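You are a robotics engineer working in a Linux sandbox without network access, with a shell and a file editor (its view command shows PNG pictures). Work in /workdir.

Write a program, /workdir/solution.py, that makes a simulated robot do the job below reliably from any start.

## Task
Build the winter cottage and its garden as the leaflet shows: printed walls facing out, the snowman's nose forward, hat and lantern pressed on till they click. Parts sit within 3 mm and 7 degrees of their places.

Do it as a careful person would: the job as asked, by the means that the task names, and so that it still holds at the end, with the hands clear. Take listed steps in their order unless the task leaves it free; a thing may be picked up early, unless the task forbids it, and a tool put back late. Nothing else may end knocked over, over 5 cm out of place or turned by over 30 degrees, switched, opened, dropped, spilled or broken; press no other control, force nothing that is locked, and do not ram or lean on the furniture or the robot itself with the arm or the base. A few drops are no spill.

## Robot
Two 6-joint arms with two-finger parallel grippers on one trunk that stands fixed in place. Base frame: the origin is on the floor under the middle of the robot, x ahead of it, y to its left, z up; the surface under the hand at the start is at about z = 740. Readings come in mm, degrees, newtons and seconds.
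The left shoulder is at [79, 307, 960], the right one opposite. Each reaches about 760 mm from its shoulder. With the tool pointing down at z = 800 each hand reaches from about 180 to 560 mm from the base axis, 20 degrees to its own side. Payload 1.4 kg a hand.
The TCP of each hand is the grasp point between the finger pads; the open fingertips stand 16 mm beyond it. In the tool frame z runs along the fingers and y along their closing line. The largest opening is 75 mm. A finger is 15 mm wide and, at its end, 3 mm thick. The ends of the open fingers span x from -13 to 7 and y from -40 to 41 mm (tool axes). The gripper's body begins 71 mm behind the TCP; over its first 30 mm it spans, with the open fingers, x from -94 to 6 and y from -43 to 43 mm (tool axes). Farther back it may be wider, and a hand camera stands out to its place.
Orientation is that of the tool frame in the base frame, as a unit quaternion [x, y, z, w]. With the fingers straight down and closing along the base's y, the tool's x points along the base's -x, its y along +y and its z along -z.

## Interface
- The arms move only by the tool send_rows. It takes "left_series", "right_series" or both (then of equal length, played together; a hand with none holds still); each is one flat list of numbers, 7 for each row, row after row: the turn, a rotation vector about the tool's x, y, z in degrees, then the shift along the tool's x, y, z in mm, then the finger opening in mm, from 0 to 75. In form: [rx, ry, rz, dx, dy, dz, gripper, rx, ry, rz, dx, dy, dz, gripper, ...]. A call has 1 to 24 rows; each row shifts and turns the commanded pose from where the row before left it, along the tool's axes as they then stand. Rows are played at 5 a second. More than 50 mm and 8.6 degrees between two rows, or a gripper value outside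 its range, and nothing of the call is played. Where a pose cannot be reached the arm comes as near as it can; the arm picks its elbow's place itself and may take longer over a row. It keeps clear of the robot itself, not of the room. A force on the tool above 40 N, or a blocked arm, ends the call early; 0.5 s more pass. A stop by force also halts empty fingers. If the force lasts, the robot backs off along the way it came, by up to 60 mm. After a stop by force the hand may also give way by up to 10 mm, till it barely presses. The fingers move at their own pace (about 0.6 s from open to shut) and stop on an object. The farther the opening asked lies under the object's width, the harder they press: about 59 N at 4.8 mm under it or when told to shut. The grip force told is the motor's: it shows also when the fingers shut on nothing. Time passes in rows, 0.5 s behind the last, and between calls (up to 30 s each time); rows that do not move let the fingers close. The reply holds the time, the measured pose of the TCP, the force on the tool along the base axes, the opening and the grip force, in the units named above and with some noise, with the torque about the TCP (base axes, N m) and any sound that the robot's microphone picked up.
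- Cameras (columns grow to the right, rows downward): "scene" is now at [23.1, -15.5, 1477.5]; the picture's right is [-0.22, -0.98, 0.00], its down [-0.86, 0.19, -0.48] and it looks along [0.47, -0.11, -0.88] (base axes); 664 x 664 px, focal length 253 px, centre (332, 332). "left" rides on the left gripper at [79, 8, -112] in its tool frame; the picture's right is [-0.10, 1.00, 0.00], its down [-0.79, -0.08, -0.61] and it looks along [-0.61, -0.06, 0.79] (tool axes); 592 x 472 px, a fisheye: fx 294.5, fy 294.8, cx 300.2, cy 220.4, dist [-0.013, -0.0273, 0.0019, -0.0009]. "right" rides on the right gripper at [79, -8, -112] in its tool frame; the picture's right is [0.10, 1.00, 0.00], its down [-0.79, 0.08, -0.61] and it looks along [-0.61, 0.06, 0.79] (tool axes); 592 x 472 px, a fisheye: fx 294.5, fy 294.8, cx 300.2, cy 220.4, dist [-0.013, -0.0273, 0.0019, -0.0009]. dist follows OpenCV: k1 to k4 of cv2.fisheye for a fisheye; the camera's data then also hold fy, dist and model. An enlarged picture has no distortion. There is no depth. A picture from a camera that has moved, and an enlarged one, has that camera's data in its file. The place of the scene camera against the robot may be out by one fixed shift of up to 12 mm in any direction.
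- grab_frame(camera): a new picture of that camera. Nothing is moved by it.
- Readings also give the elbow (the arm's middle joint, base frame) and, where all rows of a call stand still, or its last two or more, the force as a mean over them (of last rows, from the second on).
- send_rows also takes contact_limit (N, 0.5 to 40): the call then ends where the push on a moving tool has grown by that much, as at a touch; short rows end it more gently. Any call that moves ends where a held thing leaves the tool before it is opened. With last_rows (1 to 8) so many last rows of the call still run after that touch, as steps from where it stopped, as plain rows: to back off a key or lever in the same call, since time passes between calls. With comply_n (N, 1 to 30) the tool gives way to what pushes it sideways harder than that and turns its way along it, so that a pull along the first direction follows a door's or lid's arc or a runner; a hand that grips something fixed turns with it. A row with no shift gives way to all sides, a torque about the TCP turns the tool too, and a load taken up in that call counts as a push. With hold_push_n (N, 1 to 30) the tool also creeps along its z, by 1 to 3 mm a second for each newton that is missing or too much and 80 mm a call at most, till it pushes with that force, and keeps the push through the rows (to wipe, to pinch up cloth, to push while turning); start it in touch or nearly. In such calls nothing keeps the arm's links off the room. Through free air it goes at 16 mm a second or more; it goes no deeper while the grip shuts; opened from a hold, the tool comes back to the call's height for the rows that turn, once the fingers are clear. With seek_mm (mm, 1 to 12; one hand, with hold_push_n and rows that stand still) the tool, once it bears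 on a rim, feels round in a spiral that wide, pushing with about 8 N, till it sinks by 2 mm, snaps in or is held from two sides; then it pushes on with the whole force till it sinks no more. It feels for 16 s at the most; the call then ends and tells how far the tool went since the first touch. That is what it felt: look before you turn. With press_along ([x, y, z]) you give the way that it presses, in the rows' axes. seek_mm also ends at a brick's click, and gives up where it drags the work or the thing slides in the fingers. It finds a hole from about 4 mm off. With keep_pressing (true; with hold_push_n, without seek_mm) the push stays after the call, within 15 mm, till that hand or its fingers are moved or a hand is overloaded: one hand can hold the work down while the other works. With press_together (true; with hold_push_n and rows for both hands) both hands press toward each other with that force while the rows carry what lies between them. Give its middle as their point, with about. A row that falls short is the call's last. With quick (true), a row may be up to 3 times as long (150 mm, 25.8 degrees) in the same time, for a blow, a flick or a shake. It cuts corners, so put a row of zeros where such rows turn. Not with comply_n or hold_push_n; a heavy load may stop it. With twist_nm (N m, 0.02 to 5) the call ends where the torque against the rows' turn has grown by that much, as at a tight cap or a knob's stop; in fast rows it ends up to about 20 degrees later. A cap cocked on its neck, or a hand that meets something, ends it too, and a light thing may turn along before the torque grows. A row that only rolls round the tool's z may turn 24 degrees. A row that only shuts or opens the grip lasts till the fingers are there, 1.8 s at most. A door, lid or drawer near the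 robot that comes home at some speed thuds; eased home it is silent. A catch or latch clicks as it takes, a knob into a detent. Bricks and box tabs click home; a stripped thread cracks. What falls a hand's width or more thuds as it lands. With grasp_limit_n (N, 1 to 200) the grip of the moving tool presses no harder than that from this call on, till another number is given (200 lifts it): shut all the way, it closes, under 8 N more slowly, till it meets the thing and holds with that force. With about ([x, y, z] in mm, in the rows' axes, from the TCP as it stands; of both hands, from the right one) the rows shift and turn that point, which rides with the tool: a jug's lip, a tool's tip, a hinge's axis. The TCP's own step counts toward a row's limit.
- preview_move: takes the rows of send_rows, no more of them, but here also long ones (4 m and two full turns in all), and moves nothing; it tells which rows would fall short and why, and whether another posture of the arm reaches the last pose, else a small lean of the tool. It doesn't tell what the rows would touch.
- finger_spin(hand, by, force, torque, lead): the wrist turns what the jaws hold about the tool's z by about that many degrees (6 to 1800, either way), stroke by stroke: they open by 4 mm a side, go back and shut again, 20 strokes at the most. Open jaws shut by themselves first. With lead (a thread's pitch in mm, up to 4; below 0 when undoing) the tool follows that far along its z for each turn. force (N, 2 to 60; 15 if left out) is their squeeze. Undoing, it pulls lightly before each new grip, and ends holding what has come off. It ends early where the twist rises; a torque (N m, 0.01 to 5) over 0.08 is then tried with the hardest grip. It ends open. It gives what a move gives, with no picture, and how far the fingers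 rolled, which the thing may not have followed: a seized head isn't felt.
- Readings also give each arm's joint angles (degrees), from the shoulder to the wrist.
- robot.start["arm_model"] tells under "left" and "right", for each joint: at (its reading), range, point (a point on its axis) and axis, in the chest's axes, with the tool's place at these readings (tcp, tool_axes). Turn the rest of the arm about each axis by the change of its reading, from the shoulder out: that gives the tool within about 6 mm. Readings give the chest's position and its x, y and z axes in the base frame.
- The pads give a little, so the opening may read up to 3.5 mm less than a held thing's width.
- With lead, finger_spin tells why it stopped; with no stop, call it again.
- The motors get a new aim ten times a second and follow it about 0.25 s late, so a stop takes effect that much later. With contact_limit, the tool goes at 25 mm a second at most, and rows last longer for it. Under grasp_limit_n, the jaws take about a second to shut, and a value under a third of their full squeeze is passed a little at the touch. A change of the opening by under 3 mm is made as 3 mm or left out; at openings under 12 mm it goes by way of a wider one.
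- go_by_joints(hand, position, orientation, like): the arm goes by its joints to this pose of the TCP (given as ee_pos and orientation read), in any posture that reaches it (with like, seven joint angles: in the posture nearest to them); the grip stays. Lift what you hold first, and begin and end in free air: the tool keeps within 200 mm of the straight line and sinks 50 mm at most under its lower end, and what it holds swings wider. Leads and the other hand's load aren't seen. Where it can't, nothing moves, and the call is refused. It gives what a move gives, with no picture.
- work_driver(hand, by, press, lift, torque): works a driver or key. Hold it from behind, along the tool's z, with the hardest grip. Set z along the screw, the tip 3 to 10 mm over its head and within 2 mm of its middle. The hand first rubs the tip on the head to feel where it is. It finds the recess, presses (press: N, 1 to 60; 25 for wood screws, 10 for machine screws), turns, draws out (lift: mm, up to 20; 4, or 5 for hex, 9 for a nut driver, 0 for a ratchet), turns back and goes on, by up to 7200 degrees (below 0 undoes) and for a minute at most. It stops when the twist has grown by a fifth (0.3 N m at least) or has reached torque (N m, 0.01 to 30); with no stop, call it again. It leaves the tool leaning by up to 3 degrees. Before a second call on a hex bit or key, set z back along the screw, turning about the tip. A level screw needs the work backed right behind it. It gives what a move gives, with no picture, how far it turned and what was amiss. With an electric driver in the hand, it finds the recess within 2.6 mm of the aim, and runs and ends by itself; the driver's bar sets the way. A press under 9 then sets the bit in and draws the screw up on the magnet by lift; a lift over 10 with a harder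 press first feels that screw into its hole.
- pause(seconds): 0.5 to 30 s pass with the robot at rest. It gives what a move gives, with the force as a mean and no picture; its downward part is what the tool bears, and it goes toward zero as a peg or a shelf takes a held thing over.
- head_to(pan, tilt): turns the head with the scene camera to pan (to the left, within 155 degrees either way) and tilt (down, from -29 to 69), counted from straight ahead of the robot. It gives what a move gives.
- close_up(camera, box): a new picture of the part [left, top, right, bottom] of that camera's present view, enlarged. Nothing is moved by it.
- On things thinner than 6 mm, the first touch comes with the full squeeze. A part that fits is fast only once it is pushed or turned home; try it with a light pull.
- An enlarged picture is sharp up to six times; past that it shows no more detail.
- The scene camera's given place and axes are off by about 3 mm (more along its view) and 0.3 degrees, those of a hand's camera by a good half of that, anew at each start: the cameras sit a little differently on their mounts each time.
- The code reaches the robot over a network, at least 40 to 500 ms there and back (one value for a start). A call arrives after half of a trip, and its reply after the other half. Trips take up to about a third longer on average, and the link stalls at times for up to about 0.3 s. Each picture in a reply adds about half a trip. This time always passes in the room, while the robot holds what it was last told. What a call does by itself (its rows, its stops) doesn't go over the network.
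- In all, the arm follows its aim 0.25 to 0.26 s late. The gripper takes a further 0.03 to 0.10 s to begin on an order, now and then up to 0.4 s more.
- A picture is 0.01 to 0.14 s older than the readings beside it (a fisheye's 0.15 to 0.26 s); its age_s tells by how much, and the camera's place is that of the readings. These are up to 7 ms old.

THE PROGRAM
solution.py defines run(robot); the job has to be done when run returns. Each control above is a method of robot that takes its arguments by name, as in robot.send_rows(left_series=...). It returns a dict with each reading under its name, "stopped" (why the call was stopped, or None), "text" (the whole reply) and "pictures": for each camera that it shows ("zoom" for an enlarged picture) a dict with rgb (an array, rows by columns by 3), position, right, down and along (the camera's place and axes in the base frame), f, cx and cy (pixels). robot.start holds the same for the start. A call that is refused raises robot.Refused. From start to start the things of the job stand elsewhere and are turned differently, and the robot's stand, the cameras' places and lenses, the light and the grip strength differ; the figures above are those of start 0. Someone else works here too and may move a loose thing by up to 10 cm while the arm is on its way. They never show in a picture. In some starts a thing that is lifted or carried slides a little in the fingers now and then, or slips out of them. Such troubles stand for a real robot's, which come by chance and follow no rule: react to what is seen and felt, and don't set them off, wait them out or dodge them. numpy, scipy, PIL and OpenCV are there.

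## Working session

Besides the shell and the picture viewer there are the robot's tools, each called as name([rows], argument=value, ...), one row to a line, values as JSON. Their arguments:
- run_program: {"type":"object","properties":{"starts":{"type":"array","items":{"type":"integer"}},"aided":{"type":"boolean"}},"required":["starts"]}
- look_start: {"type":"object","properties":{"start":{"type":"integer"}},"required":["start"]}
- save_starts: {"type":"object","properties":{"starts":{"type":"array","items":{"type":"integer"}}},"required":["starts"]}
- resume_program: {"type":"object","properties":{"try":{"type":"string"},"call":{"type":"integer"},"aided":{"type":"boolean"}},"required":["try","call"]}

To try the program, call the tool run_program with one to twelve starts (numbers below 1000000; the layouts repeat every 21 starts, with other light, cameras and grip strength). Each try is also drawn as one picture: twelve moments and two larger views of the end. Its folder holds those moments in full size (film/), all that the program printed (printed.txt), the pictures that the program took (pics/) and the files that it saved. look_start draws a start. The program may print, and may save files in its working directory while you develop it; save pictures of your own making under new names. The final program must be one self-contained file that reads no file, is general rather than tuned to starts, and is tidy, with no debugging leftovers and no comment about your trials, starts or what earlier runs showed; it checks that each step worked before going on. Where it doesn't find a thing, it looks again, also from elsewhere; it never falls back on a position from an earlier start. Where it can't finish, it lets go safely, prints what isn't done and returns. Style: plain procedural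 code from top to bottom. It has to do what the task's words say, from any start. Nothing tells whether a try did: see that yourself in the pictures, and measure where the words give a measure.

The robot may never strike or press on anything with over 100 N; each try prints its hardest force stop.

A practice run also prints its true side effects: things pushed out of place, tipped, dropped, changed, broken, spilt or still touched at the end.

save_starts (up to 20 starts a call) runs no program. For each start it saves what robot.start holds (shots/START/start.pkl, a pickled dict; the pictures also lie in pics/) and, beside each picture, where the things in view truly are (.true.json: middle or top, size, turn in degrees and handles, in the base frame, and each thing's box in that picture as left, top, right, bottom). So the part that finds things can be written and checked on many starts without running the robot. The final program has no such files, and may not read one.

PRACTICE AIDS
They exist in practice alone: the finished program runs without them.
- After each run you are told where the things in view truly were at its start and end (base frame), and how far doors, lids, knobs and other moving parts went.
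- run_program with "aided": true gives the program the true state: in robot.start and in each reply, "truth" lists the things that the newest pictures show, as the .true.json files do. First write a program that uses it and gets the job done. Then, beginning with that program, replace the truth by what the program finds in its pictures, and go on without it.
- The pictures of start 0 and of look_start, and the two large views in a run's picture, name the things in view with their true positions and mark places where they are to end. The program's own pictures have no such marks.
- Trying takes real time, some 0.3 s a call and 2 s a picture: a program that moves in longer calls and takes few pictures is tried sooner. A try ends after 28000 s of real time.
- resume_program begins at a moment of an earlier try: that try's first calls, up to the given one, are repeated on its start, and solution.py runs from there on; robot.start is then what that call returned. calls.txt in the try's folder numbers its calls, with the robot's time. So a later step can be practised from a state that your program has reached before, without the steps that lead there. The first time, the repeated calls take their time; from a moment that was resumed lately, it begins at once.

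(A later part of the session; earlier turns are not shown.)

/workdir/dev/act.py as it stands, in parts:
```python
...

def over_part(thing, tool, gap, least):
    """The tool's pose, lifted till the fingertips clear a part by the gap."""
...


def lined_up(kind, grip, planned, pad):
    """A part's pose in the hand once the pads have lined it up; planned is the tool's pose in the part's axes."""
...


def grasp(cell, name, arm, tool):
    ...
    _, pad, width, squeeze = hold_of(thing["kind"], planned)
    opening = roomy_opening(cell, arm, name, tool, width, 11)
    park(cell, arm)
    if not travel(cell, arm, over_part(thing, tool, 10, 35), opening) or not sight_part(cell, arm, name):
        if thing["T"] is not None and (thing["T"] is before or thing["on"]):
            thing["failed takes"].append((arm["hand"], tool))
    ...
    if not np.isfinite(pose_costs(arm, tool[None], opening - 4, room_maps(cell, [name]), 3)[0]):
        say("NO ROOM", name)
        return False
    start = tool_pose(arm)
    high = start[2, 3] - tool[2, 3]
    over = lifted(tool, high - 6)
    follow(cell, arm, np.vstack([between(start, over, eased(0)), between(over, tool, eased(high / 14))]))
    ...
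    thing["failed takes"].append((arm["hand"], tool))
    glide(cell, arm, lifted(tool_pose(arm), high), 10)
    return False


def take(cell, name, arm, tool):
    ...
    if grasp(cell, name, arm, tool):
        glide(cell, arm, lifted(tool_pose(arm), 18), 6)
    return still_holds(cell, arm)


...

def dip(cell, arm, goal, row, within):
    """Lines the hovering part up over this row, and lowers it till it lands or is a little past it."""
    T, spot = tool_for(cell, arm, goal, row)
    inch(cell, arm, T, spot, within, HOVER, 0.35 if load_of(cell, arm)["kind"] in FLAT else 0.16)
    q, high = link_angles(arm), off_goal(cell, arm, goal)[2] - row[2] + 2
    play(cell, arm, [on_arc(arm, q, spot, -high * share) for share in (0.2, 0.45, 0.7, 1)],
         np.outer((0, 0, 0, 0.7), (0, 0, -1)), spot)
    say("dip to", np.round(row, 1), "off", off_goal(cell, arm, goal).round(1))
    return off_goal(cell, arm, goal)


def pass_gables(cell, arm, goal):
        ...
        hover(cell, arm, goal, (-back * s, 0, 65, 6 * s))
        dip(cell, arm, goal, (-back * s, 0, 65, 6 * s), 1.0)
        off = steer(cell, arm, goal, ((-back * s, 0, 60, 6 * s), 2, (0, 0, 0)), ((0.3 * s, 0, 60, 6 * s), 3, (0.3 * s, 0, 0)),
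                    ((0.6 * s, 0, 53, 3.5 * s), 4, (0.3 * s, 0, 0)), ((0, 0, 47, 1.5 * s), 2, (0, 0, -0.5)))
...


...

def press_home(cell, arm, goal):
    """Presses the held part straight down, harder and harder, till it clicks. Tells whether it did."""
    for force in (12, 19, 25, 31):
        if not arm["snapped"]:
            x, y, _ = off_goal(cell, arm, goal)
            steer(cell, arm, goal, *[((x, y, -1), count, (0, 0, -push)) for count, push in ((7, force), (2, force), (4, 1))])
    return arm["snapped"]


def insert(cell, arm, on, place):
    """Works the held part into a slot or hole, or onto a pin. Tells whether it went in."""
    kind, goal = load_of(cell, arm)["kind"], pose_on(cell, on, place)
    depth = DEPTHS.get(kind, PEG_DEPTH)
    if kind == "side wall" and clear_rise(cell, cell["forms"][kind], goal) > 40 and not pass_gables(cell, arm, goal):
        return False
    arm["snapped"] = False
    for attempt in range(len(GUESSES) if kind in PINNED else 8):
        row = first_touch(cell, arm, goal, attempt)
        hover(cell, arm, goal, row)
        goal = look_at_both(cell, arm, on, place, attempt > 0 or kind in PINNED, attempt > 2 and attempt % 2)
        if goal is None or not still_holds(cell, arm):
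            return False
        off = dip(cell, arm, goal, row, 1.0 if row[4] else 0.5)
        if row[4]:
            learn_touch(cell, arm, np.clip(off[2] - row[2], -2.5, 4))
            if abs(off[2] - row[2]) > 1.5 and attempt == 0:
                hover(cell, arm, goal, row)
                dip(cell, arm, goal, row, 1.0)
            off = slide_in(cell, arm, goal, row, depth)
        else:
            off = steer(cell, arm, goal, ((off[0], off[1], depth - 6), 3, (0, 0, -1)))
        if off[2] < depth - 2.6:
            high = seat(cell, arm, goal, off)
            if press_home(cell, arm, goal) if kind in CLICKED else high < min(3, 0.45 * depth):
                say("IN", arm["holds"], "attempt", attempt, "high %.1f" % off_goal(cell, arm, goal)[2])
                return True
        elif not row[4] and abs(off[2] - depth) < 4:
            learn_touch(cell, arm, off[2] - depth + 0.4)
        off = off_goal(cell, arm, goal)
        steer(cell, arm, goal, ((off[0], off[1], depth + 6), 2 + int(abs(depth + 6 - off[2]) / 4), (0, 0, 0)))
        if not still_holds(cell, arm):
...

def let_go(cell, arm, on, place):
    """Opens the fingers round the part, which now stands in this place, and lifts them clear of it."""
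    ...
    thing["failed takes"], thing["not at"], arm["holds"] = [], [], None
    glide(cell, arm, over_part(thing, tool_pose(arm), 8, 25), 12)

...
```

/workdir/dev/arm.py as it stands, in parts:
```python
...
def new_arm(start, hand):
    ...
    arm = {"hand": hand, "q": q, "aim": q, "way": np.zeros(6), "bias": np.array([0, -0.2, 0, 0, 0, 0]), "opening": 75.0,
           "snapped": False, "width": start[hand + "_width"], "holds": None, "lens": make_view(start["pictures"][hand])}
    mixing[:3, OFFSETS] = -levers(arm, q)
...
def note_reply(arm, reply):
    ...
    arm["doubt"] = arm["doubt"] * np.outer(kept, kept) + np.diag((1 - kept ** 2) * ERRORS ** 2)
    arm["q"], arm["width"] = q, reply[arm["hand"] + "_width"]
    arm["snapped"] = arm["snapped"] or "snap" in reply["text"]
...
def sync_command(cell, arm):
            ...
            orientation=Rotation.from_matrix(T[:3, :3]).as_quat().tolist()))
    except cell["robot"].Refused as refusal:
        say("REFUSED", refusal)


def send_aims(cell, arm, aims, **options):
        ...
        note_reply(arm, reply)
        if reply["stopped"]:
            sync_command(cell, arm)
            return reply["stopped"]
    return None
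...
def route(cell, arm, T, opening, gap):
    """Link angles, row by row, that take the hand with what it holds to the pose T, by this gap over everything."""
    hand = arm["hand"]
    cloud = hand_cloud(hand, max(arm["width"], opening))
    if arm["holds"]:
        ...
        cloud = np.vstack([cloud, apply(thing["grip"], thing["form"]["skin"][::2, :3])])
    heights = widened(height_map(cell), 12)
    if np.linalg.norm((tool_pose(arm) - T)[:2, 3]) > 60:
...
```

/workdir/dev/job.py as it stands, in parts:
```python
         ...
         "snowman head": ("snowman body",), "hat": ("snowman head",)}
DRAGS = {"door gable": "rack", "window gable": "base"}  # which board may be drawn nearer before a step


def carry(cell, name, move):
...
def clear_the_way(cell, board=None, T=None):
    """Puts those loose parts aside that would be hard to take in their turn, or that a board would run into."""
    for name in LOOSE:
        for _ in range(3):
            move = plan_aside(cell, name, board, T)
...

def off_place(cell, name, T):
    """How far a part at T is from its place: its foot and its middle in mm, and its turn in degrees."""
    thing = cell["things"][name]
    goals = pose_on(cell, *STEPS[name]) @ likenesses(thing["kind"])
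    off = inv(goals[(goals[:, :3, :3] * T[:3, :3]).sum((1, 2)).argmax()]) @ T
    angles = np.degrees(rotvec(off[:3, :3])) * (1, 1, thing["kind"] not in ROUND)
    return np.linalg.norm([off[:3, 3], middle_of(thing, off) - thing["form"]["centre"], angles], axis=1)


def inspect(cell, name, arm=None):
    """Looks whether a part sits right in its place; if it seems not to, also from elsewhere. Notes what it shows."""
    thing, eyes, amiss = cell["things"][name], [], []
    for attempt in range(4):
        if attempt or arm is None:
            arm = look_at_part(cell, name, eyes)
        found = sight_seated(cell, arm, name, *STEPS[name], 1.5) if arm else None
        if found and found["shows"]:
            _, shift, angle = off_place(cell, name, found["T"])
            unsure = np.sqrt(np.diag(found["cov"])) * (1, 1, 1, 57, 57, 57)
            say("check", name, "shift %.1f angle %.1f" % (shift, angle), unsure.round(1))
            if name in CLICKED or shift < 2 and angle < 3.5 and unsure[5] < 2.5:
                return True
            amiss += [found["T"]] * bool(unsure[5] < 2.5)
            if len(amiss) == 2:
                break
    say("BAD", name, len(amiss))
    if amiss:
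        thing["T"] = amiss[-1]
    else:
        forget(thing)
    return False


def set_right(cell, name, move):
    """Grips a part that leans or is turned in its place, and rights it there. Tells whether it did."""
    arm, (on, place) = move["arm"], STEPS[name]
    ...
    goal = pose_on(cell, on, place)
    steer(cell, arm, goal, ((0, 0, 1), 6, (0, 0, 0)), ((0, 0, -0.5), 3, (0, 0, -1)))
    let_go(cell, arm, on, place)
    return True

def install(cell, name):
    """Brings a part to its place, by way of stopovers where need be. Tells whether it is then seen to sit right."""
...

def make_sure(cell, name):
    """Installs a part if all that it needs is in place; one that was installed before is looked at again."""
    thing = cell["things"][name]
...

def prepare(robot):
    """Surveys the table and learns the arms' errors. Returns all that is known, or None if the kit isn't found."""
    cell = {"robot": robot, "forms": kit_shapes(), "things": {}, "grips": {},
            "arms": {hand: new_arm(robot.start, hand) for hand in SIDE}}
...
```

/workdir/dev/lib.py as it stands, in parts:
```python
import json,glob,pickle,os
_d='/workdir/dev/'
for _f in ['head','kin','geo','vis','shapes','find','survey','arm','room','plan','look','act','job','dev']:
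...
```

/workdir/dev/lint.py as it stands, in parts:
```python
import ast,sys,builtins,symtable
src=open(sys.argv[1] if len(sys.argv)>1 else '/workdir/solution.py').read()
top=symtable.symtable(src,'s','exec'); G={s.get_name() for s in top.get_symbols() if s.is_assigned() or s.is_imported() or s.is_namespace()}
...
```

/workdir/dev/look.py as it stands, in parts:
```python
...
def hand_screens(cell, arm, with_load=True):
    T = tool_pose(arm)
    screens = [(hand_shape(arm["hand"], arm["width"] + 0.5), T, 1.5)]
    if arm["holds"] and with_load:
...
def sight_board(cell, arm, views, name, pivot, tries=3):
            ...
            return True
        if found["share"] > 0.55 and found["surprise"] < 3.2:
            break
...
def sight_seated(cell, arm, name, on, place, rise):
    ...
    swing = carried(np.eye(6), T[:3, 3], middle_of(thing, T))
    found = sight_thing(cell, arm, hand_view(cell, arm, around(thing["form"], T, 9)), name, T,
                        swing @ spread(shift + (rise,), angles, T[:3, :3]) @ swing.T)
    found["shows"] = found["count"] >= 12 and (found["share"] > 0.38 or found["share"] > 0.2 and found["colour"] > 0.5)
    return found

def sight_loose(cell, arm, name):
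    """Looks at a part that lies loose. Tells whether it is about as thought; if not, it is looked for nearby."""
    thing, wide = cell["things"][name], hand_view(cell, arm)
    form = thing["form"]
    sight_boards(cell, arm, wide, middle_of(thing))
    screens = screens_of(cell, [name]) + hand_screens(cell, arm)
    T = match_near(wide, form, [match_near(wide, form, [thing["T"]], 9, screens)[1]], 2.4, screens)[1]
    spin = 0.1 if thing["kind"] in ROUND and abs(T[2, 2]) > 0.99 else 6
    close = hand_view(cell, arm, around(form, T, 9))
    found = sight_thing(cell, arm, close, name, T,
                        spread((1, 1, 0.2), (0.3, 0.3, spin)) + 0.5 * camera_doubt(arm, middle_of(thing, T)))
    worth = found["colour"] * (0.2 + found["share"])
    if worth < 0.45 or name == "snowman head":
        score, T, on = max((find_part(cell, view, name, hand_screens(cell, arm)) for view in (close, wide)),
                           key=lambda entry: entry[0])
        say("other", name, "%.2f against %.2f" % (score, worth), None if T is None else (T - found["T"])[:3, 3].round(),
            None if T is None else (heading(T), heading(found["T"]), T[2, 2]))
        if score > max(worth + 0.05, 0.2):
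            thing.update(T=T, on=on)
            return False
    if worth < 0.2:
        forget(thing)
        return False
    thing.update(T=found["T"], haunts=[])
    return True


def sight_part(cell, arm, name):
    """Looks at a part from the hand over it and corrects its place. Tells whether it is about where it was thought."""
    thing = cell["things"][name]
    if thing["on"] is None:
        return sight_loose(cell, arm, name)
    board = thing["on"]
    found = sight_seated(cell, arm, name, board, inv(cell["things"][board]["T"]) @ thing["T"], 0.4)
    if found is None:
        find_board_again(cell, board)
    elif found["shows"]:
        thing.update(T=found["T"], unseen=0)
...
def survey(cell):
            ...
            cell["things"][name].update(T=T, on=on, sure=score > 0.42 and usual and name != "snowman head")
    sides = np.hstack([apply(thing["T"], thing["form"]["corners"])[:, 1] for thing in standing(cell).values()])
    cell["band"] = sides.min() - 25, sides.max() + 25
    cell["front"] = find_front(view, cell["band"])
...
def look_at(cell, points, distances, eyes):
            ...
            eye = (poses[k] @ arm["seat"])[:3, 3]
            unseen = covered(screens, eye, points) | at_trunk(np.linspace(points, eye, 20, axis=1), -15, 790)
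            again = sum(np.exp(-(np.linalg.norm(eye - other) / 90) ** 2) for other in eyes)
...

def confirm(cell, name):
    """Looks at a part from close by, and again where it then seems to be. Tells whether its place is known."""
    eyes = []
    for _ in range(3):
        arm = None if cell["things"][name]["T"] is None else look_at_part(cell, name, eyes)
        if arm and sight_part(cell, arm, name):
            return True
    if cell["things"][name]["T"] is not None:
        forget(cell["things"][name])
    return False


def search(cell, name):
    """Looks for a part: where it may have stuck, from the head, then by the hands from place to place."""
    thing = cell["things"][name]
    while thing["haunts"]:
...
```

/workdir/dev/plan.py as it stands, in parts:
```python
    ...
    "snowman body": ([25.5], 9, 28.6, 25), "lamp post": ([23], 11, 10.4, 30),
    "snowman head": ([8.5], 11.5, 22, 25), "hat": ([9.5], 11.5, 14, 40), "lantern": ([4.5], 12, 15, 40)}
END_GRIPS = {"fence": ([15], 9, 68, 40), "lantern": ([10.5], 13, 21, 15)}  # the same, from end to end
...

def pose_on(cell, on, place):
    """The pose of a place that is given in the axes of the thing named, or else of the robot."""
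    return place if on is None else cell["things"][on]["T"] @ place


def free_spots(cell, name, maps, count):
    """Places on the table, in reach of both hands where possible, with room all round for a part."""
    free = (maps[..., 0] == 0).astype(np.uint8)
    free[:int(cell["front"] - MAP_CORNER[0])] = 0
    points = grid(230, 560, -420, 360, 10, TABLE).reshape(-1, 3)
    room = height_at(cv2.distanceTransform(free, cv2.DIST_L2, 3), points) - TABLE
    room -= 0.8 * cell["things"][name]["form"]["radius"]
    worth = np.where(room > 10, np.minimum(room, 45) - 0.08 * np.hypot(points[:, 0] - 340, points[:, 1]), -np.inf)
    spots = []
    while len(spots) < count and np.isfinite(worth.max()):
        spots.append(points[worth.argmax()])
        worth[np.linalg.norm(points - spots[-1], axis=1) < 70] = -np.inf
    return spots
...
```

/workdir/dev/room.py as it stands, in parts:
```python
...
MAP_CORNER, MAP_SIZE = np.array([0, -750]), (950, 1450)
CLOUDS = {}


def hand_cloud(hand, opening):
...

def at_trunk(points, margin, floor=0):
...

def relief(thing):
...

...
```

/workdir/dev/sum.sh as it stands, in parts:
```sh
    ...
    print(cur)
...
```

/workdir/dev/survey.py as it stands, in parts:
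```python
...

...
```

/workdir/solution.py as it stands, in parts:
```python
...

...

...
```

```bash
cd /workdir/dev; cat ed.py; sed -n 1,52p lib.py | cut -c1-140 | grep -n "def \|exec"; cat > /tmp/ed1.py <<'E'
import sys; sys.path.insert(0,'/workdir/dev')
from ed import Ed
# ---- room
e=Ed('room.py')
e.rep('''CLOUDS = {}
''','''CLOUDS = {}
PLATE = whole([solid(box(-120, 164, -405, 405, 789, 860))], [], [], None, [])  # it carries the arms
''')
e.between('def at_trunk(','def relief(','''def at_trunk(points, margin, plate_only=False):
    """Whether any of each row of points lies at the plate that carries the arms, under it, or at their shoulders."""
    x, y, z = np.moveaxis(points, -1, 0)
    plate = (x < 164 + margin) & (np.abs(y) < 405 + margin) & (z < 860 + margin) & (z > (789 - margin) * plate_only)
    return (plate | (np.hypot(x - 72, np.abs(y) - 300) < 54 + margin) & (z > 850) & (z < 1020)).any(-1)


def meets_trunk(arm, poses, cloud, leeway=0, plate_only=False):
    """Whether the hand at each pose is too near the robot's body, either truly or as its motors read it."""
    points = placed(poses, cloud)
    meets = at_trunk(points, -2 - leeway, plate_only)
    for k in np.nonzero(at_trunk(points, 40) & ~meets)[0]:
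        read = forward(arm["hand"], joints_for(arm, poses[k]) - arm["errors"][OFFSETS])
        meets[k] = at_trunk(apply(read, cloud), 10 - 1.5 * leeway, plate_only)
    return meets


def laden_cloud(cell, arm, opening):
    """Points all over the hand and what it holds, in the tool's axes."""
    cloud = hand_cloud(arm["hand"], max(arm["width"], opening))
    if arm["holds"]:
        thing = cell["things"][arm["holds"]]
        cloud = np.vstack([cloud, apply(thing["grip"], thing["form"]["skin"][::2, :3])])
    return cloud


def off_trunk(cell, arm, T):
    """The tool pose T, drawn forward as far as it takes to have the hand out from under the plate."""
    poses = np.array([pose(None, (x, 0, 0)) @ T for x in range(0, 49, 4)])
    return poses[meets_trunk(arm, poses, laden_cloud(cell, arm, arm["opening"])[::2], 1).argmin()]


''')
e.between('def pose_costs(',None,'''def blindness(arm, poses, maps):
    """For each tool pose, the share of the camera's view of the fingers that something stands in."""
    targets = np.array([(0, 0, 12), (25, 0, 12), (-25, 0, 12), (0, 25, 12), (0, -25, 12)])
    lines = np.linspace(0.65 * targets + 0.35 * arm["seat"][:3, 3], arm["seat"][:3, 3], 10, axis=1)
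    points = placed(poses, lines.reshape(-1, 3)).reshape(len(poses), *lines.shape)
    return ((height_at(maps[..., 0], points) > points[..., 2]).any(2) | at_trunk(points, 6, True)).mean(1)


def pose_costs(arm, poses, opening, maps, leeway=0):
    """The cost of having the open hand at each pose, having come from above.

    Leeway eases the margins of a plan, and lets a hand that leans toward the trunk reach under the plate.
    """
    cost = strain(arm, poses, leeway)
    cloud = hand_cloud(arm["hand"], opening).astype(np.float32)
    for group in np.array_split(np.nonzero(np.isfinite(cost))[0], 1 + len(cost) // 400):
        points = placed(poses[group].astype(np.float32), cloud)
        inside = (height_at(maps, points) + 0.5 - 0.7 * leeway > points[..., 2:]).any(1)
        cost[group] += np.where(inside[:, 0], np.inf, inside[:, 1:] @ (3, 1.5, 0.5))
        group = group[~inside[:, 0]]
        cost[group] += 10 * blindness(arm, poses[group], maps) ** 2
        group = group[meets_trunk(arm, poses[group], cloud[::4], leeway)]
        slips_under = (leeway > 0) & (poses[group, 0, 2] < -0.45) & ~meets_trunk(arm, poses[group], cloud[::2], leeway, True)
        cost[group] += np.where(slips_under, 3 + 20 * np.abs(poses[group, 0, 1]), np.inf)
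    return cost
''')
# ---- arm
e=Ed('arm.py')
e.between('''    hand = arm["hand"]
    cloud = hand_cloud(hand, max''','    heights = widened(height_map(cell), 12)','''    hand, cloud = arm["hand"], laden_cloud(cell, arm, opening)
''')
e.rep('''"snapped": False, "width"''','''"snapped": False, "t": 0.0, "width"''')
e.rep('''    arm["q"], arm["width"] = q, reply[arm["hand"] + "_width"]''','''    arm["q"], arm["width"], arm["t"] = q, reply[arm["hand"] + "_width"], reply["t"]''')
e.rep('''        if reply["stopped"]:
            sync_command''','''        if reply["stopped"]:
            cell["stops"] += 1
            sync_command''')
# ---- plan
e=Ed('plan.py')
e.between('def pose_on(','def free_spots(','''def pose_on(cell, on, place):
    """The pose of a place given in the axes of the thing named, or else of the robot. A pin faces as the base does."""
    if on is None:
        return place
    T = cell["things"][on]["T"]
    return T @ pose(turn("z", 0 if on in BOARDS else heading(cell["things"]["base"]["T"]) - heading(T))) @ place


def apart(thing, A, B):
    """How far two poses of a part are from each other: at its foot and its middle in mm, and in degrees."""
    alike = A @ likenesses(thing["kind"])
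    off = inv(alike[(alike[:, :3, :3] * B[:3, :3]).sum((1, 2)).argmax()]) @ B
    angles = np.degrees(rotvec(off[:3, :3])) * (1, 1, thing["kind"] not in ROUND)
    return np.linalg.norm([off[:3, 3], middle_of(thing, off) - thing["form"]["centre"], angles], axis=1)


''')
e.rep('"lantern": ([4.5], 12, 15, 40)}','"lantern": ([4.5], 12, 15, 55)}')
# ---- survey
e=Ed('survey.py')
e.rep('''            found.append((score, T, None, 1.0 if R is turns[0] else 0.75))''',
'''            found.append((score, T, None, (1.0 if R is turns[0] else 0.75) * (1.0 if spot[2] - level < TABLE + 1 else 0.6)))''')
e.rep('''def find_base(cell, view):''','''def by_its_nose(view, T):
    """An upright head at T, turned to where the picture shows its nose; None if the nose doesn't show."""
    poses = T @ np.array([pose(turn("z", angle)) for angle in range(0, 360, 3)])
    orange = likeness(view, placed(poses, np.array([(0, -r, 8.3) for r in (12, 13, 14, 15)])), ["orange"]).mean(1)
    orange = gaussian_filter1d(orange, 1.2, mode="wrap")
    say("nose %.2f median %.2f turn %d" % (orange.max(), np.median(orange), 3 * orange.argmax()))
    return poses[orange.argmax()] if orange.max() > np.median(orange) + 0.25 else None


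def find_base(cell, view):''')
# ---- look
e=Ed('look.py')
e.rep('''    screens = [(hand_shape(arm["hand"], arm["width"] + 0.5), T, 1.5)]''','''    screens = [(hand_shape(arm["hand"], arm["width"] + 0.5), T, 1.5), (PLATE, np.eye(4), 5)]''')
e.between('def sight_loose(','def sight_part(','''def sight_loose(cell, arm, name):
    """Looks at a part that lies loose. Tells whether it is about as thought; if not, it is looked for nearby."""
    thing, wide = cell["things"][name], hand_view(cell, arm)
    form = thing["form"]
    sight_boards(cell, arm, wide, middle_of(thing))
    screens = screens_of(cell, [name]) + hand_screens(cell, arm)
    if covered(screens, wide["T"][:3, 3], apply(thing["T"], form["skin"][::5, :3])).mean() > 0.75:
        say("HIDDEN", name)
        return False
    T = match_near(wide, form, [match_near(wide, form, [thing["T"]], 9, screens)[1]], 2.4, screens)[1]
    spin = 0.1 if thing["kind"] in ROUND and abs(T[2, 2]) > 0.99 else 6
    close = hand_view(cell, arm, around(form, T, 9))
    doubt = spread((1, 1, 0.2), (0.3, 0.3, spin)) + 0.5 * camera_doubt(arm, middle_of(thing, T))
    found = sight_thing(cell, arm, close, name, T, doubt)
    turned = by_its_nose(close, found["T"]) if name == "snowman head" and T[2, 2] > 0.99 else found["T"]
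    if turned is not None and apart(thing, turned, found["T"])[2] > 5:
        found = sight_thing(cell, arm, close, name, turned, doubt)
    T, worth = found["T"], found["colour"] * (0.2 + found["share"])
    if found["share"] < 0.45 or worth < 0.3:
        score, other, on = max((find_part(cell, view, name, hand_screens(cell, arm)) for view in (close, wide)),
                               key=lambda entry: entry[0])
        say("other", name, "%.2f against %.2f" % (score, worth), None if other is None else apart(thing, T, other).round())
        if score > max(worth + 0.05, 0.2):
            _, shift, angle = apart(thing, T, other)
            if shift < 5 and angle < 12:
                T, worth = other, score
            elif shift < 135:
                thing.update(T=other, on=on, sure=False)
                return False
    if worth < 0.2 or found["share"] < 0.25:
        forget(thing)
        return False
    thing.update(T=T, haunts=[], sure=thing["sure"] or turned is not None)
    return thing["sure"]


''')
e.rep('''    sides = np.hstack([apply(thing["T"], thing["form"]["corners"])[:, 1] for thing in standing(cell).values()])''',
'''    sides = np.hstack([apply(thing["T"], thing["form"]["corners"])[:, 1]
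                       for name, thing in standing(cell).items() if thing["sure"] or name not in LOOSE])''')
e.rep('''at_trunk(np.linspace(points, eye, 20, axis=1), -15, 790)''','''at_trunk(np.linspace(points, eye, 20, axis=1), 3, True)''')
e.between('def confirm(','def search(','''def confirm(cell, name):
    """Looks at a part from close by, and again where it then seems to be. Tells whether its place is known."""
    thing, eyes = cell["things"][name], []
    for _ in range(4):
        arm = None if thing["T"] is None else look_at_part(cell, name, eyes)
        if arm and sight_part(cell, arm, name):
            side = middle_of(thing)[1]
            cell["band"] = min(cell["band"][0], side - 45), max(cell["band"][1], side + 45)
            return True
    if thing["T"] is not None:
        forget(thing)
    return False


''')
e.rep('''            thing.update(T=T, on=on)
            if confirm(cell, name):
                side = middle_of(thing)[1]
                cell["band"] = min(cell["band"][0], side - 45), max(cell["band"][1], side + 45)
                return True''','''            thing.update(T=T, on=on, sure=False)
            if confirm(cell, name):
                return True''')
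# ---- act
e=Ed('act.py')
e.between('def over_part(','def lined_up(','''def over_part(cell, arm, thing, tool, gap, least):
    """The tool's pose, lifted till the fingertips clear a part by the gap."""
    top = apply(thing["T"], thing["form"]["corners"])[:, 2].max()
    return off_trunk(cell, arm, lifted(tool, max(top + gap - apply(tool, (0, 0, 16))[2], least)))


''')
e.rep('''    opening = roomy_opening(cell, arm, name, tool, width, 11)
    park(cell, arm)
    if not travel(cell, arm, over_part(thing, tool, 10, 35), opening) or''','''    arm["opening"] = opening = roomy_opening(cell, arm, name, tool, width, 11)
    park(cell, arm)
    if not travel(cell, arm, over_part(cell, arm, thing, tool, 10, 35)) or''')
e.rep('''        if thing["T"] is not None and (thing["T"] is before or thing["on"]):''','''        if thing["T"] is not None and (thing["on"] or apart(thing, before, thing["T"])[1] < 5):''')
e.rep('''        say("NO ROOM", name)
''','''        say("NO ROOM", name)
        thing["failed takes"].append((arm["hand"], tool))
''')
e.rep('''    over = lifted(tool, high - 6)''','''    over = off_trunk(cell, arm, lifted(tool, high - 6))''')
e.rep('''    glide(cell, arm, lifted(tool_pose(arm), high), 10)''','''    glide(cell, arm, off_trunk(cell, arm, lifted(tool_pose(arm), high)), 10)''')
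e.rep('''        glide(cell, arm, lifted(tool_pose(arm), 18), 6)''','''        glide(cell, arm, off_trunk(cell, arm, lifted(tool_pose(arm), 18)), 6)''')
e.rep('''over_part(thing, tool_pose(arm), 8, 25), 12)''','''over_part(cell, arm, thing, tool_pose(arm), 8, 25), 12)''')
e.between('def dip(','    q, high = link_angles','''def dip(cell, arm, goal, row, within):
    """Lines the hovering part up over this row, and lowers it till it lands or is a little past it.

    Returns where it then is, or None if the arm doesn't get it there.
    """
    T, spot = tool_for(cell, arm, goal, row)
    if inch(cell, arm, T, spot, within, HOVER, 0.35 if load_of(cell, arm)["kind"] in FLAT else 0.16) > 6:
        say("NO DIP")
        return None
''')
e.rep('''        dip(cell, arm, goal, (-back * s, 0, 65, 6 * s), 1.0)
''','''        if dip(cell, arm, goal, (-back * s, 0, 65, 6 * s), 1.0) is None:
            continue
''')
e.between('def press_home(','def let_go(','''def press_home(cell, arm, goal):
    """Presses the held part straight down till it clicks; harder only if it stays in line. Tells whether it clicked."""
    for force, astray in ((12, 4.5), (18, 3.5), (25, 3.5)):
        x, y, z = off_goal(cell, arm, goal)
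        if arm["snapped"] or np.hypot(x, y) > astray or z < -3.5:
            break
        steer(cell, arm, goal, *[((x / 2, y / 2, -1), count, (0, 0, -push)) for count, push in ((7, force), (2, force), (4, 1))])
    return arm["snapped"]


def try_fit(cell, arm, goal, row, depth, first):
    """Sets the hovering part down at this row and feels whether it goes in. Returns where it then is, or None."""
    off = dip(cell, arm, goal, row, 1.0 if row[4] else 0.5)
    if off is None:
        return None
    if not row[4]:
        off = steer(cell, arm, goal, ((off[0], off[1], depth - 6), 3, (0, 0, -1)))
        if depth - 2.6 < off[2] < depth + 4:
            learn_touch(cell, arm, off[2] - depth + 0.4)
        return off
    learn_touch(cell, arm, np.clip(off[2] - row[2], -2.5, 4))
    if first and abs(off[2] - row[2]) > 1.5:
        hover(cell, arm, goal, row)
        dip(cell, arm, goal, row, 1.0)
    return slide_in(cell, arm, goal, row, depth)


def insert(cell, arm, on, place):
    """Works the held part into a slot or hole, or onto a pin. Tells whether it went in."""
    kind, goal = load_of(cell, arm)["kind"], pose_on(cell, on, place)
    depth = DEPTHS.get(kind, PEG_DEPTH)
    if kind == "side wall" and clear_rise(cell, cell["forms"][kind], goal) > 40 and not pass_gables(cell, arm, goal):
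        return False
    arm["snapped"], troubles = False, 0
    for attempt in range(len(GUESSES) if kind in PINNED else 8):
        row = first_touch(cell, arm, goal, attempt)
        hover(cell, arm, goal, row)
        goal = look_at_both(cell, arm, on, place, attempt > 0 or kind in PINNED, attempt > 2 and attempt % 2)
        if goal is None or not still_holds(cell, arm):
            return False
        off = try_fit(cell, arm, goal, row, depth, attempt == 0)
        if off is None or np.hypot(*off[:2]) > 8:
            troubles += 1
        elif off[2] < depth - 2.6:
            high = seat(cell, arm, goal, off)
            if press_home(cell, arm, goal) if kind in CLICKED else high < min(3, 0.45 * depth):
                say("IN", arm["holds"], "attempt", attempt, "high %.1f" % off_goal(cell, arm, goal)[2])
                return True
            troubles += 2 * (kind in CLICKED)
        off = off_goal(cell, arm, goal)
        steer(cell, arm, goal, ((off[0], off[1], depth + 6), 2 + int(abs(depth + 6 - off[2]) / 4), (0, 0, 0)))
        if not still_holds(cell, arm) or troubles > 2:
            break
    return False


''')
# ---- job
e=Ed('job.py')
e.rep('''before a step
''','''before a step
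STEP_TIME, JOB_TIME, MOST_STOPS = 450, 2700, 6  # seconds, and stops by force, after which the robot gives up
''')
e.between('def off_place(','def set_right(','''def off_place(cell, name, T):
    return apart(cell["things"][name], pose_on(cell, *STEPS[name]), T)


def in_place(cell, name):
    """Whether a part stands in its slot or hole or on its pin, though it may lean or be turned."""
    thing = cell["things"][name]
    return thing["on"] == "base" and off_place(cell, name, thing["T"])[0] < 3


def inspect(cell, name, within, arm=None):
    """Looks whether a part sits within so many mm of its place; if it seems not to, also from elsewhere."""
    thing, eyes, amiss = cell["things"][name], [], []
    for attempt in range(4):
        if attempt or arm is None:
            arm = look_at_part(cell, name, eyes)
        found = sight_seated(cell, arm, name, *STEPS[name], 1.5) if arm else None
        if found and found["shows"]:
            _, shift, angle = off_place(cell, name, found["T"])
            clear = np.degrees(np.sqrt(found["cov"][5, 5])) < 2.5
            say("check", name, "shift %.1f angle %.1f" % (shift, angle), clear)
            if name in CLICKED or clear and shift < within and angle < 2.5 + within:
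                return True
            amiss += [found["T"]] * bool(clear)
            if len(amiss) == 2:
                break
    say("BAD", name, len(amiss))
    if amiss:
        thing["T"] = amiss[-1]
    else:
        forget(thing)
    return False


''')
e.rep('''    steer(cell, arm, goal, ((0, 0, 1), 6, (0, 0, 0)), ((0, 0, -0.5), 3, (0, 0, -1)))
''','''    steer(cell, arm, goal, ((0, 0, 1.5), 6, (0, 0, 0)))
    inch(cell, arm, tool_for(cell, arm, goal, (0, 0, 1.5))[0], (0, 0, 0), 1.2, per_degree=0.5)
''')
e.between('def install(','def prepare(','''def clock(cell):
    return max(arm["t"] for arm in cell["arms"].values())


def install(cell, name, within):
    """Brings a part to its place, by way of stopovers where need be. Tells whether it is then seen to sit right."""
    thing, end, rightings = cell["things"][name], min(clock(cell) + STEP_TIME, JOB_TIME), 0
    for _ in range(12):
        if clock(cell) > end or cell["stops"] > MOST_STOPS or rightings == 3 or thing["T"] is None and not search(cell, name):
            break
        foot, shift, angle = off_place(cell, name, thing["T"]) + (np.inf if name in CLICKED else 0)
        if shift < 1.2 and angle < 2.5:
            if inspect(cell, name, within):
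                return True
            continue
        move = plan_move(cell, name)
        if move is None:
            say("NO PLAN", name)
            if thing["on"] or thing["not at"]:
                break
            forget(thing)
        elif move["last leg"] and foot < 1.8 and angle < 30:
            rightings += 1
            if set_right(cell, name, move) and inspect(cell, name, within, move["arm"]):
                return True
        elif carry(cell, name, move) and move["last leg"] and inspect(cell, name, within, move["arm"]):
            return True
    return False


def make_sure(cell, name, within=2.1):
    """Installs a part if all that it needs is in place; one that was installed before is looked at again."""
    thing = cell["things"][name]
    if not (thing["done"] and inspect(cell, name, within)):
        thing["done"] = all(in_place(cell, other) for other in NEEDS.get(name, ())) and install(cell, name, within)
    say("RESULT", name, thing["done"])


''')
e.rep('''"things": {}, "grips": {},''','''"things": {}, "grips": {}, "stops": 0,''')
e=Ed('e15.py')
e.rep('''        make_sure(cell, name)
    checkpoint(cell, "review")''','''        make_sure(cell, name, 4.5 if name in GABLES else 2.1)
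    checkpoint(cell, "review")''')
E
python3 /tmp/ed1.py; python3 build.py e15.py; python3 lint.py
```

```text
class Ed:
    def __init__(e,f): e.f='/workdir/dev/'+f; e.s=open(e.f).read()
    def rep(e,a,b):
        assert e.s.count(a)==1,(a,e.s.count(a)); e.s=e.s.replace(a,b); e.save()
    def between(e,a,b,new):
        i=e.s.index(a); j=e.s.index(b,i+1) if b else len(e.s); e.s=e.s[:i]+new+e.s[j:]; e.save()
    def save(e): open(e.f,'w').write(e.s)
4:    exec(compile(open(_d+_f+'.py').read(),_d+_f+'.py','exec'))
6:def load(fn):
10:def draw(view,marks,S=2,col=(0,255,0),im=None):
16:def runpics(run):
29:def rectify(v,O,ax,up,x0,x1,z0,z1,S,grid=10,gamma=0.7):
38:def hcat(ims):
41:def vcat(ims):
44:def layout(i):
50:def survey_views(i):
unused globals ['copy', 'os', 'run', 'sys', 'trace_miss', 'truth', 'which_start']
```

```bash
cd /workdir/dev; python3 - <<'E'
from ed import Ed
e=Ed('look.py')
e.rep('''    found = sight_thing(cell, arm, hand_view(cell, arm, around(thing["form"], T, 9)), name, T,
                        swing @ spread(shift + (rise,), angles, T[:3, :3]) @ swing.T)
''','''    close = hand_view(cell, arm, around(thing["form"], T, 9))
    turned = by_its_nose(close, T) if name == "snowman head" else None
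    found = sight_thing(cell, arm, close, name, T if turned is None else turned,
                        swing @ spread(shift + (rise,), angles, T[:3, :3]) @ swing.T)
''')
E
sed -n 1,28p lib.py | cut -c1-200; cat > /tmp/t2.py <<'E'
import sys; sys.path.insert(0,'/workdir/dev')
from lib import *
import lib,re
out=[]
lib.say=lambda *a: out.append(a[0])
for run in ('028_start25','028_start27','028_start28','028_start31','028_start35','028_start40'):
    log=pickle.load(open('/workdir/runs/%s/fits.pkl'%run,'rb')); txt=open('/workdir/runs/%s/log.txt'%run).read()
    s=''
    for f in [f for f in log if f['tag']=='snowman head'][:14]:
        p=glob.glob('/workdir/runs/%s/pics/*'%run)
        v=getpic(run,f['pic']) if 0 else None
        print(f['n'],f['pic'],sorted(p)[-4:]); raise SystemExit
E
python3 /tmp/t2.py
```

```text
import json,glob,pickle,os
_d='/workdir/dev/'
for _f in ['head','kin','geo','vis','shapes','find','survey','arm','room','plan','look','act','job','dev']:
    exec(compile(open(_d+_f+'.py').read(),_d+_f+'.py','exec'))
np.set_printoptions(precision=2,suppress=True,linewidth=170)
def load(fn):
    p=json.load(open(fn.replace('.png','.json')))
    p['rgb']=cv2.imread(fn)[...,::-1].copy()
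    return p
def draw(view,marks,S=2,col=(0,255,0),im=None):
    if im is None: im=cv2.resize(view['rgb'].astype(np.uint8)[...,::-1],None,fx=S,fy=S,interpolation=cv2.INTER_CUBIC)
    uv=(project(view,marks[:,:3])+0.5)*S-0.5
    for u,v in uv:
        if 0<=u<im.shape[1]-1 and 0<=v<im.shape[0]-1: im[int(v+.5),int(u+.5)]=col
    return im
def runpics(run):
    """pair log entries with their picture files"""
    L=pickle.load(open(run+'/log.pkl','rb'))
    fs=[f for f in sorted(glob.glob(run+'/pics/*.png')) if not os.path.basename(f).startswith('000')]
    out=[];k=0;last=None
    for tag,r,c in L:
        if 'right_ee_pos' in r: last=r
        for cam in r['pictures']:
            while True:
                p=load(fs[k]);k+=1
                if np.allclose(p['position'],r['pictures'][cam]['position']) and fs[k-1].endswith(cam+'.png'): break
            out.append((tag,cam,p,last,c,fs[k-1]))
    return out
46 19 ['/workdir/runs/028_start25/pics/837_right.json', '/workdir/runs/028_start25/pics/837_right.png', '/workdir/runs/028_start25/pics/838_zoom.json', '/workdir/runs/028_start25/pics/838_zoom.png']
```

```bash
cd /workdir/dev; cat > /tmp/t2.py <<'E'
import sys; sys.path.insert(0,'/workdir/dev')
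from lib import *
import lib,re
out=[]
lib.say=lambda *a: out.append(a[0])
for run in ('028_start25','028_start27','028_start28','028_start31','028_start35','028_start40'):
    log=pickle.load(open('/workdir/runs/%s/fits.pkl'%run,'rb')); txt=open('/workdir/runs/%s/log.txt'%run).read()
    fs=sorted([f for f in glob.glob('/workdir/runs/%s/pics/*.png'%run) if not os.path.basename(f).startswith('000')],key=lambda f:int(os.path.basename(f).split('_')[0]))
    s=''
    for f in [f for f in log if f['tag']=='snowman head'][:16]:
        m=re.search(r'\[%d \d+s\] vs snowman head true-mine \[(.*?)\] tilt (\d+)/(\d+) yaw (\S+)/'%f['n'],txt)
        if not m or int(m[2])>5 or int(m[3])>5 or np.linalg.norm(np.array(m[1].split(),float))>9: continue
        v=dict(make_view(load(fs[f['pic']-1])),T=f['cam']); w=make_view(load(fs[f['pic']-2])); w['T']=f['cam']; v['wood']=wood_colour(w)
        T=by_its_nose(v,f['T'])
        s+=' %s/%s:%s'%(out[-1][6:9],out[-1][18:21],'-' if T is None else '%.0f'%((heading(T)-int(m[4])+180)%360-180))
    print(run[-2:],s)
E
python3 /tmp/t2.py; python3 - <<'E'
import pickle,numpy as np
C=pickle.load(open('/tmp/cells.pkl','rb'))
k,T,on=C[10]['hat']; T=np.eye(4); T[:3,3]=(170,-346,740); C[10]['hat']=(k,T,None); pickle.dump(C,open('/tmp/cells.pkl','wb'))
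E
(python3 /tmp/pl2.py 12 0 2 4 6 7 10 12 14 16 18 > /tmp/a.txt 2>&1 &  python3 /tmp/pl2.py -8 1 3 5 8 9 11 13 15 17 19 > /tmp/b.txt 2>&1; wait); sleep 20; cat /tmp/a.txt /tmp/b.txt
```

```text
25  .59/.13:-0 .60/.15:0 .66/.11:1 .61/.10:1 .66/.10:1 .54/.11:0 .36/.15:- .52/.11:-0 .35/.15:- .47/.11:0 .74/.04:-0 .81/.03:-1
27  .79/.17:1 .62/.16:1 .77/.13:1 .77/.14:-2 .49/.12:0 .74/.15:2 .83/.16:-0 .78/.15:1 .81/.13:0 .60/.16:0
28  .73/.13:0 .64/.15:-0 .43/.04:-0 .78/.03:-1
31  .77/.11:0 .79/.14:-0 .79/.14:-0 .78/.14:-0 .74/.03:-0 .87/.04:0
35  .83/.18:-0 .60/.17:1
40  .77/.14:1 .19/.11:- .19/.12:- .19/.11:- .19/.12:- .20/.03:- .80/.03:-2 .79/.03:3 .74/.03:-2 .85/.03:1 .86/.04:0 .77/.03:-2
0: doga=[rack,siwa1,-28,0]L50/10 wiga=[base,doga,-15,0]L20/21>R35/6 la=L55/9 snhe=L20/15>R20/3 fe3=L40/13 36s
2: wiga=L30/8 siwa1=L25/8 la=R60/10 7s
4: la=R90/33>R50/8 snhe=R20/13 19s
6: doga={la:L60/29@305,-139}[rack,siwa1,-28,0]L10/5 wiga=[base,doga,-40,-19]L30/5 tetr=L30/8 la=R50/8 fe1=L0/17>R45/6 42s
7: teli=L30/18 la=R90/32>R50/8 snhe=R10/11 23s
10: la=R90/38>L65/13 ha=R35/24 20s
/tmp/pl2.py:7: RuntimeWarning: invalid value encountered in arccos
  return '%s%s%.0f/%.0f'%(m['arm']['hand'][0].upper(),'e'*bool(th['kind']=='fence' and abs(G[1,1])<.5),np.degrees(np.arccos(-G[2,2])),m['cost'])
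12: wiga=L20/15>R15/2 gotr=Rnan/1 la=R55/10 snhe=R20/17>R10/3 fe3=L35/8 10s
14:{la:R90/32@305,-119} doga={ro:L5/12@350,90}[rack,siwa1,-40,10]L45/7 wiga=L25/21>R40/7 la=R50/8 fe3=L35/8 22s
16: la=R110/34>L50/8 snhe=R20/11 18s
18: wiga=L40/10 la=R90/31>R50/8 18s
1: doga={ro:L5/12@340,70}[rack,siwa1,-40,10]L50/8 wiga={snhe:R0/13@302,-298}[base,doga,-28,0]L25/17>R25/4 la=R75/12 ha=R30/8 31s
3: wiga=L30/8 siwa1=L25/8 lapo=? la=R60/11 snhe=R10/12 6s
5: doga=[rack,siwa1,-15,0]L20/5 wiga=L40/11 la=R65/12 17s
8: wiga=[base,doga,-15,10]L35/11 la=R70/16 16s
9: wiga=L15/21>R40/7 fe1=R35/10 7s
11: doga={ro:L5/12@330,70}[rack,siwa1,-15,0]L45/8 wiga=L10/29>L65/10 la=L45/8 snhe=R0/8 fe3=L40/12 18s
13: wiga=L15/18>R35/5 siwa2=L20/9 la=R55/11 fe1=L45/8 6s
15: wiga=L15/19>R40/6 siwa2=L25/10 6s
17: doga=[rack,siwa1,-15,10]L40/7 wiga=L20/20>R40/6 la=R60/10 17s
19: la=L55/9 snhe=? 7s
```

```bash
cd /workdir/dev; cat build.py; dev/log.sh 2>/dev/null; ./log.sh 028_start40 140 156 | cut -c1-120 | grep -v inch; cat > main.py <<'E'


def do_step(cell, name):
    """Does one step of the leaflet. The gables may lean till the roof is due."""
    if name == "tea light":
        clear_the_way(cell)
    if name in DRAGS:
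        draw_near(cell, DRAGS[name])
    for gable in GABLES * (name == "roof"):
        make_sure(cell, gable)
    make_sure(cell, name, 4.5 if name in GABLES else 2.1)


def guarded(cell, work, name):
    """Does a piece of the job. If it is broken off, the hands put down what they hold."""
    try:
        work(cell, name)
    except (cell["robot"].Refused, ValueError) as trouble:
        say("CRASH", __import__("traceback").format_exc()[-500:])
        print("broken off at the %s: %s" % (name, trouble))
        for arm in cell["arms"].values():
            sync_command(cell, arm)
            if arm["holds"]:
                set_aside(cell, arm)


def run(robot):
    cell = restore(robot, *RESUME) if RESUME else prepare(robot)  # DEV: cell = prepare(robot)
    if cell is None:
        print("not done: anything, as the base, the rack and the holder weren't all found")
        return
    for name in STEPS:
        if cell["things"][name]["done"]: continue  # DEV:
        checkpoint(cell, name)
        guarded(cell, do_step, name)
    checkpoint(cell, "review")
    for name in STEPS:
        if name not in NEEDS["roof"] + ("snowman body", "lamp post"):
            guarded(cell, make_sure, name)
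    park(cell)
    checkpoint(cell, "end")
    missing = [name for name in STEPS if not cell["things"][name]["done"]]
    print("not done: " + ", ".join(missing) if missing else "every part was seen in its place")
E
cat > build.py <<'E'
import sys,re
mods=['head','kin','geo','vis','shapes','find','survey','arm','room','plan','look','act','job']
rd=lambda m:open('/workdir/dev/'+m+'.py').read()
if sys.argv[1]=='final':
    s=''.join(rd(m) for m in mods+['main'])
    s=re.sub(r'(?m)^ *.*# DEV:$\n','',s)
    s=re.sub(r'(?m)^( *).*# DEV: (.*)$',r'\1\2',s)
    out=[];skip=0
    for l in s.split('\n'):
        if skip or re.match(r' *(say|trace\w*|checkpoint)\(|\s*DEV\[|\s*arm\["asked"\]',l):
            skip+=l.count('(')-l.count(')'); continue
        out.append(l)
    s='\n'.join(out)
else:
    e=sys.argv[1][:-3]
    s=''.join(rd(m) for m in mods)+(rd(e).replace('def run(','def experiment(') if e=='main' else '')+rd('dev')+('' if e=='main' else rd(e))
    r=('/workdir/runs/%s/cp_%s.pkl'%tuple(sys.argv[2:4]),int(sys.argv[3])) if len(sys.argv)>2 else None
    s+='\nRESUME = %r\nSAVE_BASE = False\n'%(r,)
open('/workdir/solution.py','w').write(s)
E
python3 - <<'E'
from ed import Ed
e=Ed('arm.py')
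e.rep('''    except cell["robot"].Refused as refusal:
        say("REFUSED", refusal)''','''    except cell["robot"].Refused as refusal:
        say("REFUSED", refusal)
        print("the %s arm's command wasn't set anew: %s" % (arm["hand"], refusal))''')
e=Ed('job.py')
e.rep('''    for name in LOOSE:
        if not (cell''','''    say("front", cell["front"], "band", np.round(cell["band"]), [a["errors"][:3].round() for a in cell["arms"].values()])
    for name in LOOSE:
        if not (cell''')
E
sed -i "s/'ASTRAY','BAD','ODD')/'BAD','ODD','SLID','ADJUST','DUMP','REFUSED','HIDDEN','other')/; s/cur+=' %s@%s'%(x.split()\[0\],n)/cur+=' %s@%s'%(x.split()[0]+(x.split()[1] if x.startswith('NO ') else ''),n)/; s/if cur: print(cur)/if cur and not re.fullmatch(r'\\\\d+ [\\\\w ]+:( [LR](>\\\\w+?)?\\\\d+( \"snap\")?( in[01]\\\\([-\\\\d.]+\\\\))?)*',cur): print(cur[:260])/; s/^    print(cur)/    print(cur,t)/" sum.sh; ./sum.sh 028_start25; python3 build.py final; python3 lint.py; python3 -c "
import ast;ast.parse(open('/workdir/solution.py').read())"; grep -n "DEV\|say(" ../solution.py; wc ../solution.py; python3 build.py main.py; python3 lint.py; tail -5 ../solution.py
```

```text
import sys,glob
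# build.py experiment.py [run_folder call]
parts=['head','kin','geo','vis','shapes','find','survey','arm','room','plan','look','act','job','dev']
s=''.join(open('/workdir/dev/%s.py'%p).read() for p in parts)
s+='\nSAVE_BASE = %s\n'%('-b' in sys.argv)
a=[x for x in sys.argv[1:] if not x.startswith('-')]
s+='RESUME = %r\n'%(('/workdir/runs/%s/cp_%s.pkl'%(a[1],a[2]),int(a[2])) if len(a)>1 else None,)
s+=open('/workdir/dev/'+a[0]).read()
compile(s,'solution.py','exec')
open('/workdir/solution.py','w').write(s)
140 CHECKPOINT window gable cpu 46 MB 228
140 plan window gable left goal 5.0 [2. 51. 69. 60. 115. 90.]
144 fit rack sh 0.89 n 661 su 0.6 d [1.4 -0.1 0.8] [0. -0.1 0.]
145 fit window gable sh 0.89 n 263 col 0.00 su 0.9 d [-0.1 -0.4 -0.1] [0.3 0. -0.1]
145 vs window gable true-mine [-0.1 -0.6 0.1] tilt 0/0 yaw -92/-92 foot,top [0.2 0.1]
148 gripped window gable 2.2 34.0
153 fit base sh 0.38 n 437 su 1.3 d [0.6 -0.8 -1.] [-0. 0. 0.1]
153 fit base sh 0.52 n 547 su 2.2 d [8.4 -6.1 7.] [-0.9 -1.3 0.1]
153 fit base sh 0.52 n 547 su 1.6 d [8.4 -6.3 6.8] [-0.8 -1.1 0.]
153 GAVE UP window gable
== 028_start25
 other@46
193 roof: BAD@202 ADJUST@202 L2 other@222 L2 in0(-1.0)
247 green tree: R1 SLID@264 in0(2.0)
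417 snowman head: R>None20 other@423 R3 other@440 R3 other@443 R3 other@446 MISSED@449 L7 other@456 R4 other@462 L8 other@468 R4 other@474 L7 other@480 in1(-1.7)
601 fence 1: R2 in2(0.7)
781 end: 1563
unused globals ['run']
  2560  16984 126001 ../solution.py
unused globals ['copy', 'os', 'run', 'sys', 'trace_miss', 'truth', 'which_start']
        say("CRASH", traceback.format_exc().split("solution.py")[-1][:400])
        open("crash.txt", "w").write(traceback.format_exc())

RESUME = None
SAVE_BASE = False
```

```bash
cd /workdir; cp -r dev dev_old4; python3 dev/sheet.py 1 600 runs/028_start40/fit_0153_base.jpg
```

```text
(no output)
```

View /workdir/pics/a.png

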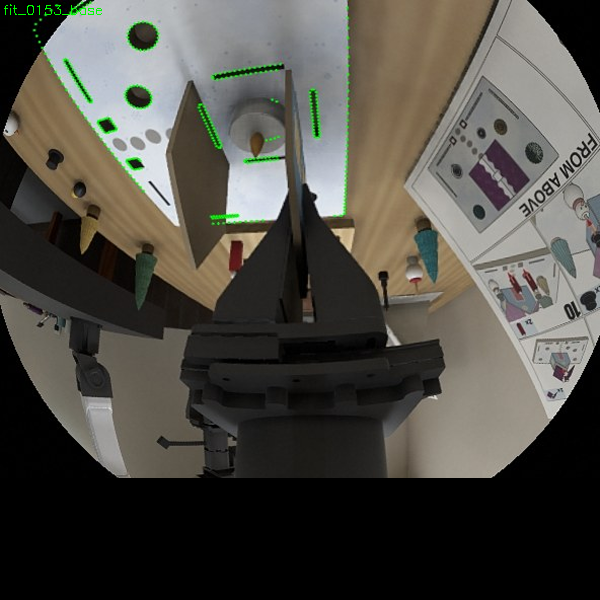

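```bash
cd /workdir/dev; python3 - <<'E'
from ed import Ed
e=Ed('look.py')
e.rep('''found["share"] > 0.55 and found["surprise"] < 3.2''','''found["share"] > 0.55 - 0.07 * loosened and found["surprise"] < 3.2''')
E
python3 build.py main.py; python3 lint.py
```

```text
unused globals ['copy', 'os', 'run', 'sys', 'trace_miss', 'truth', 'which_start']
```

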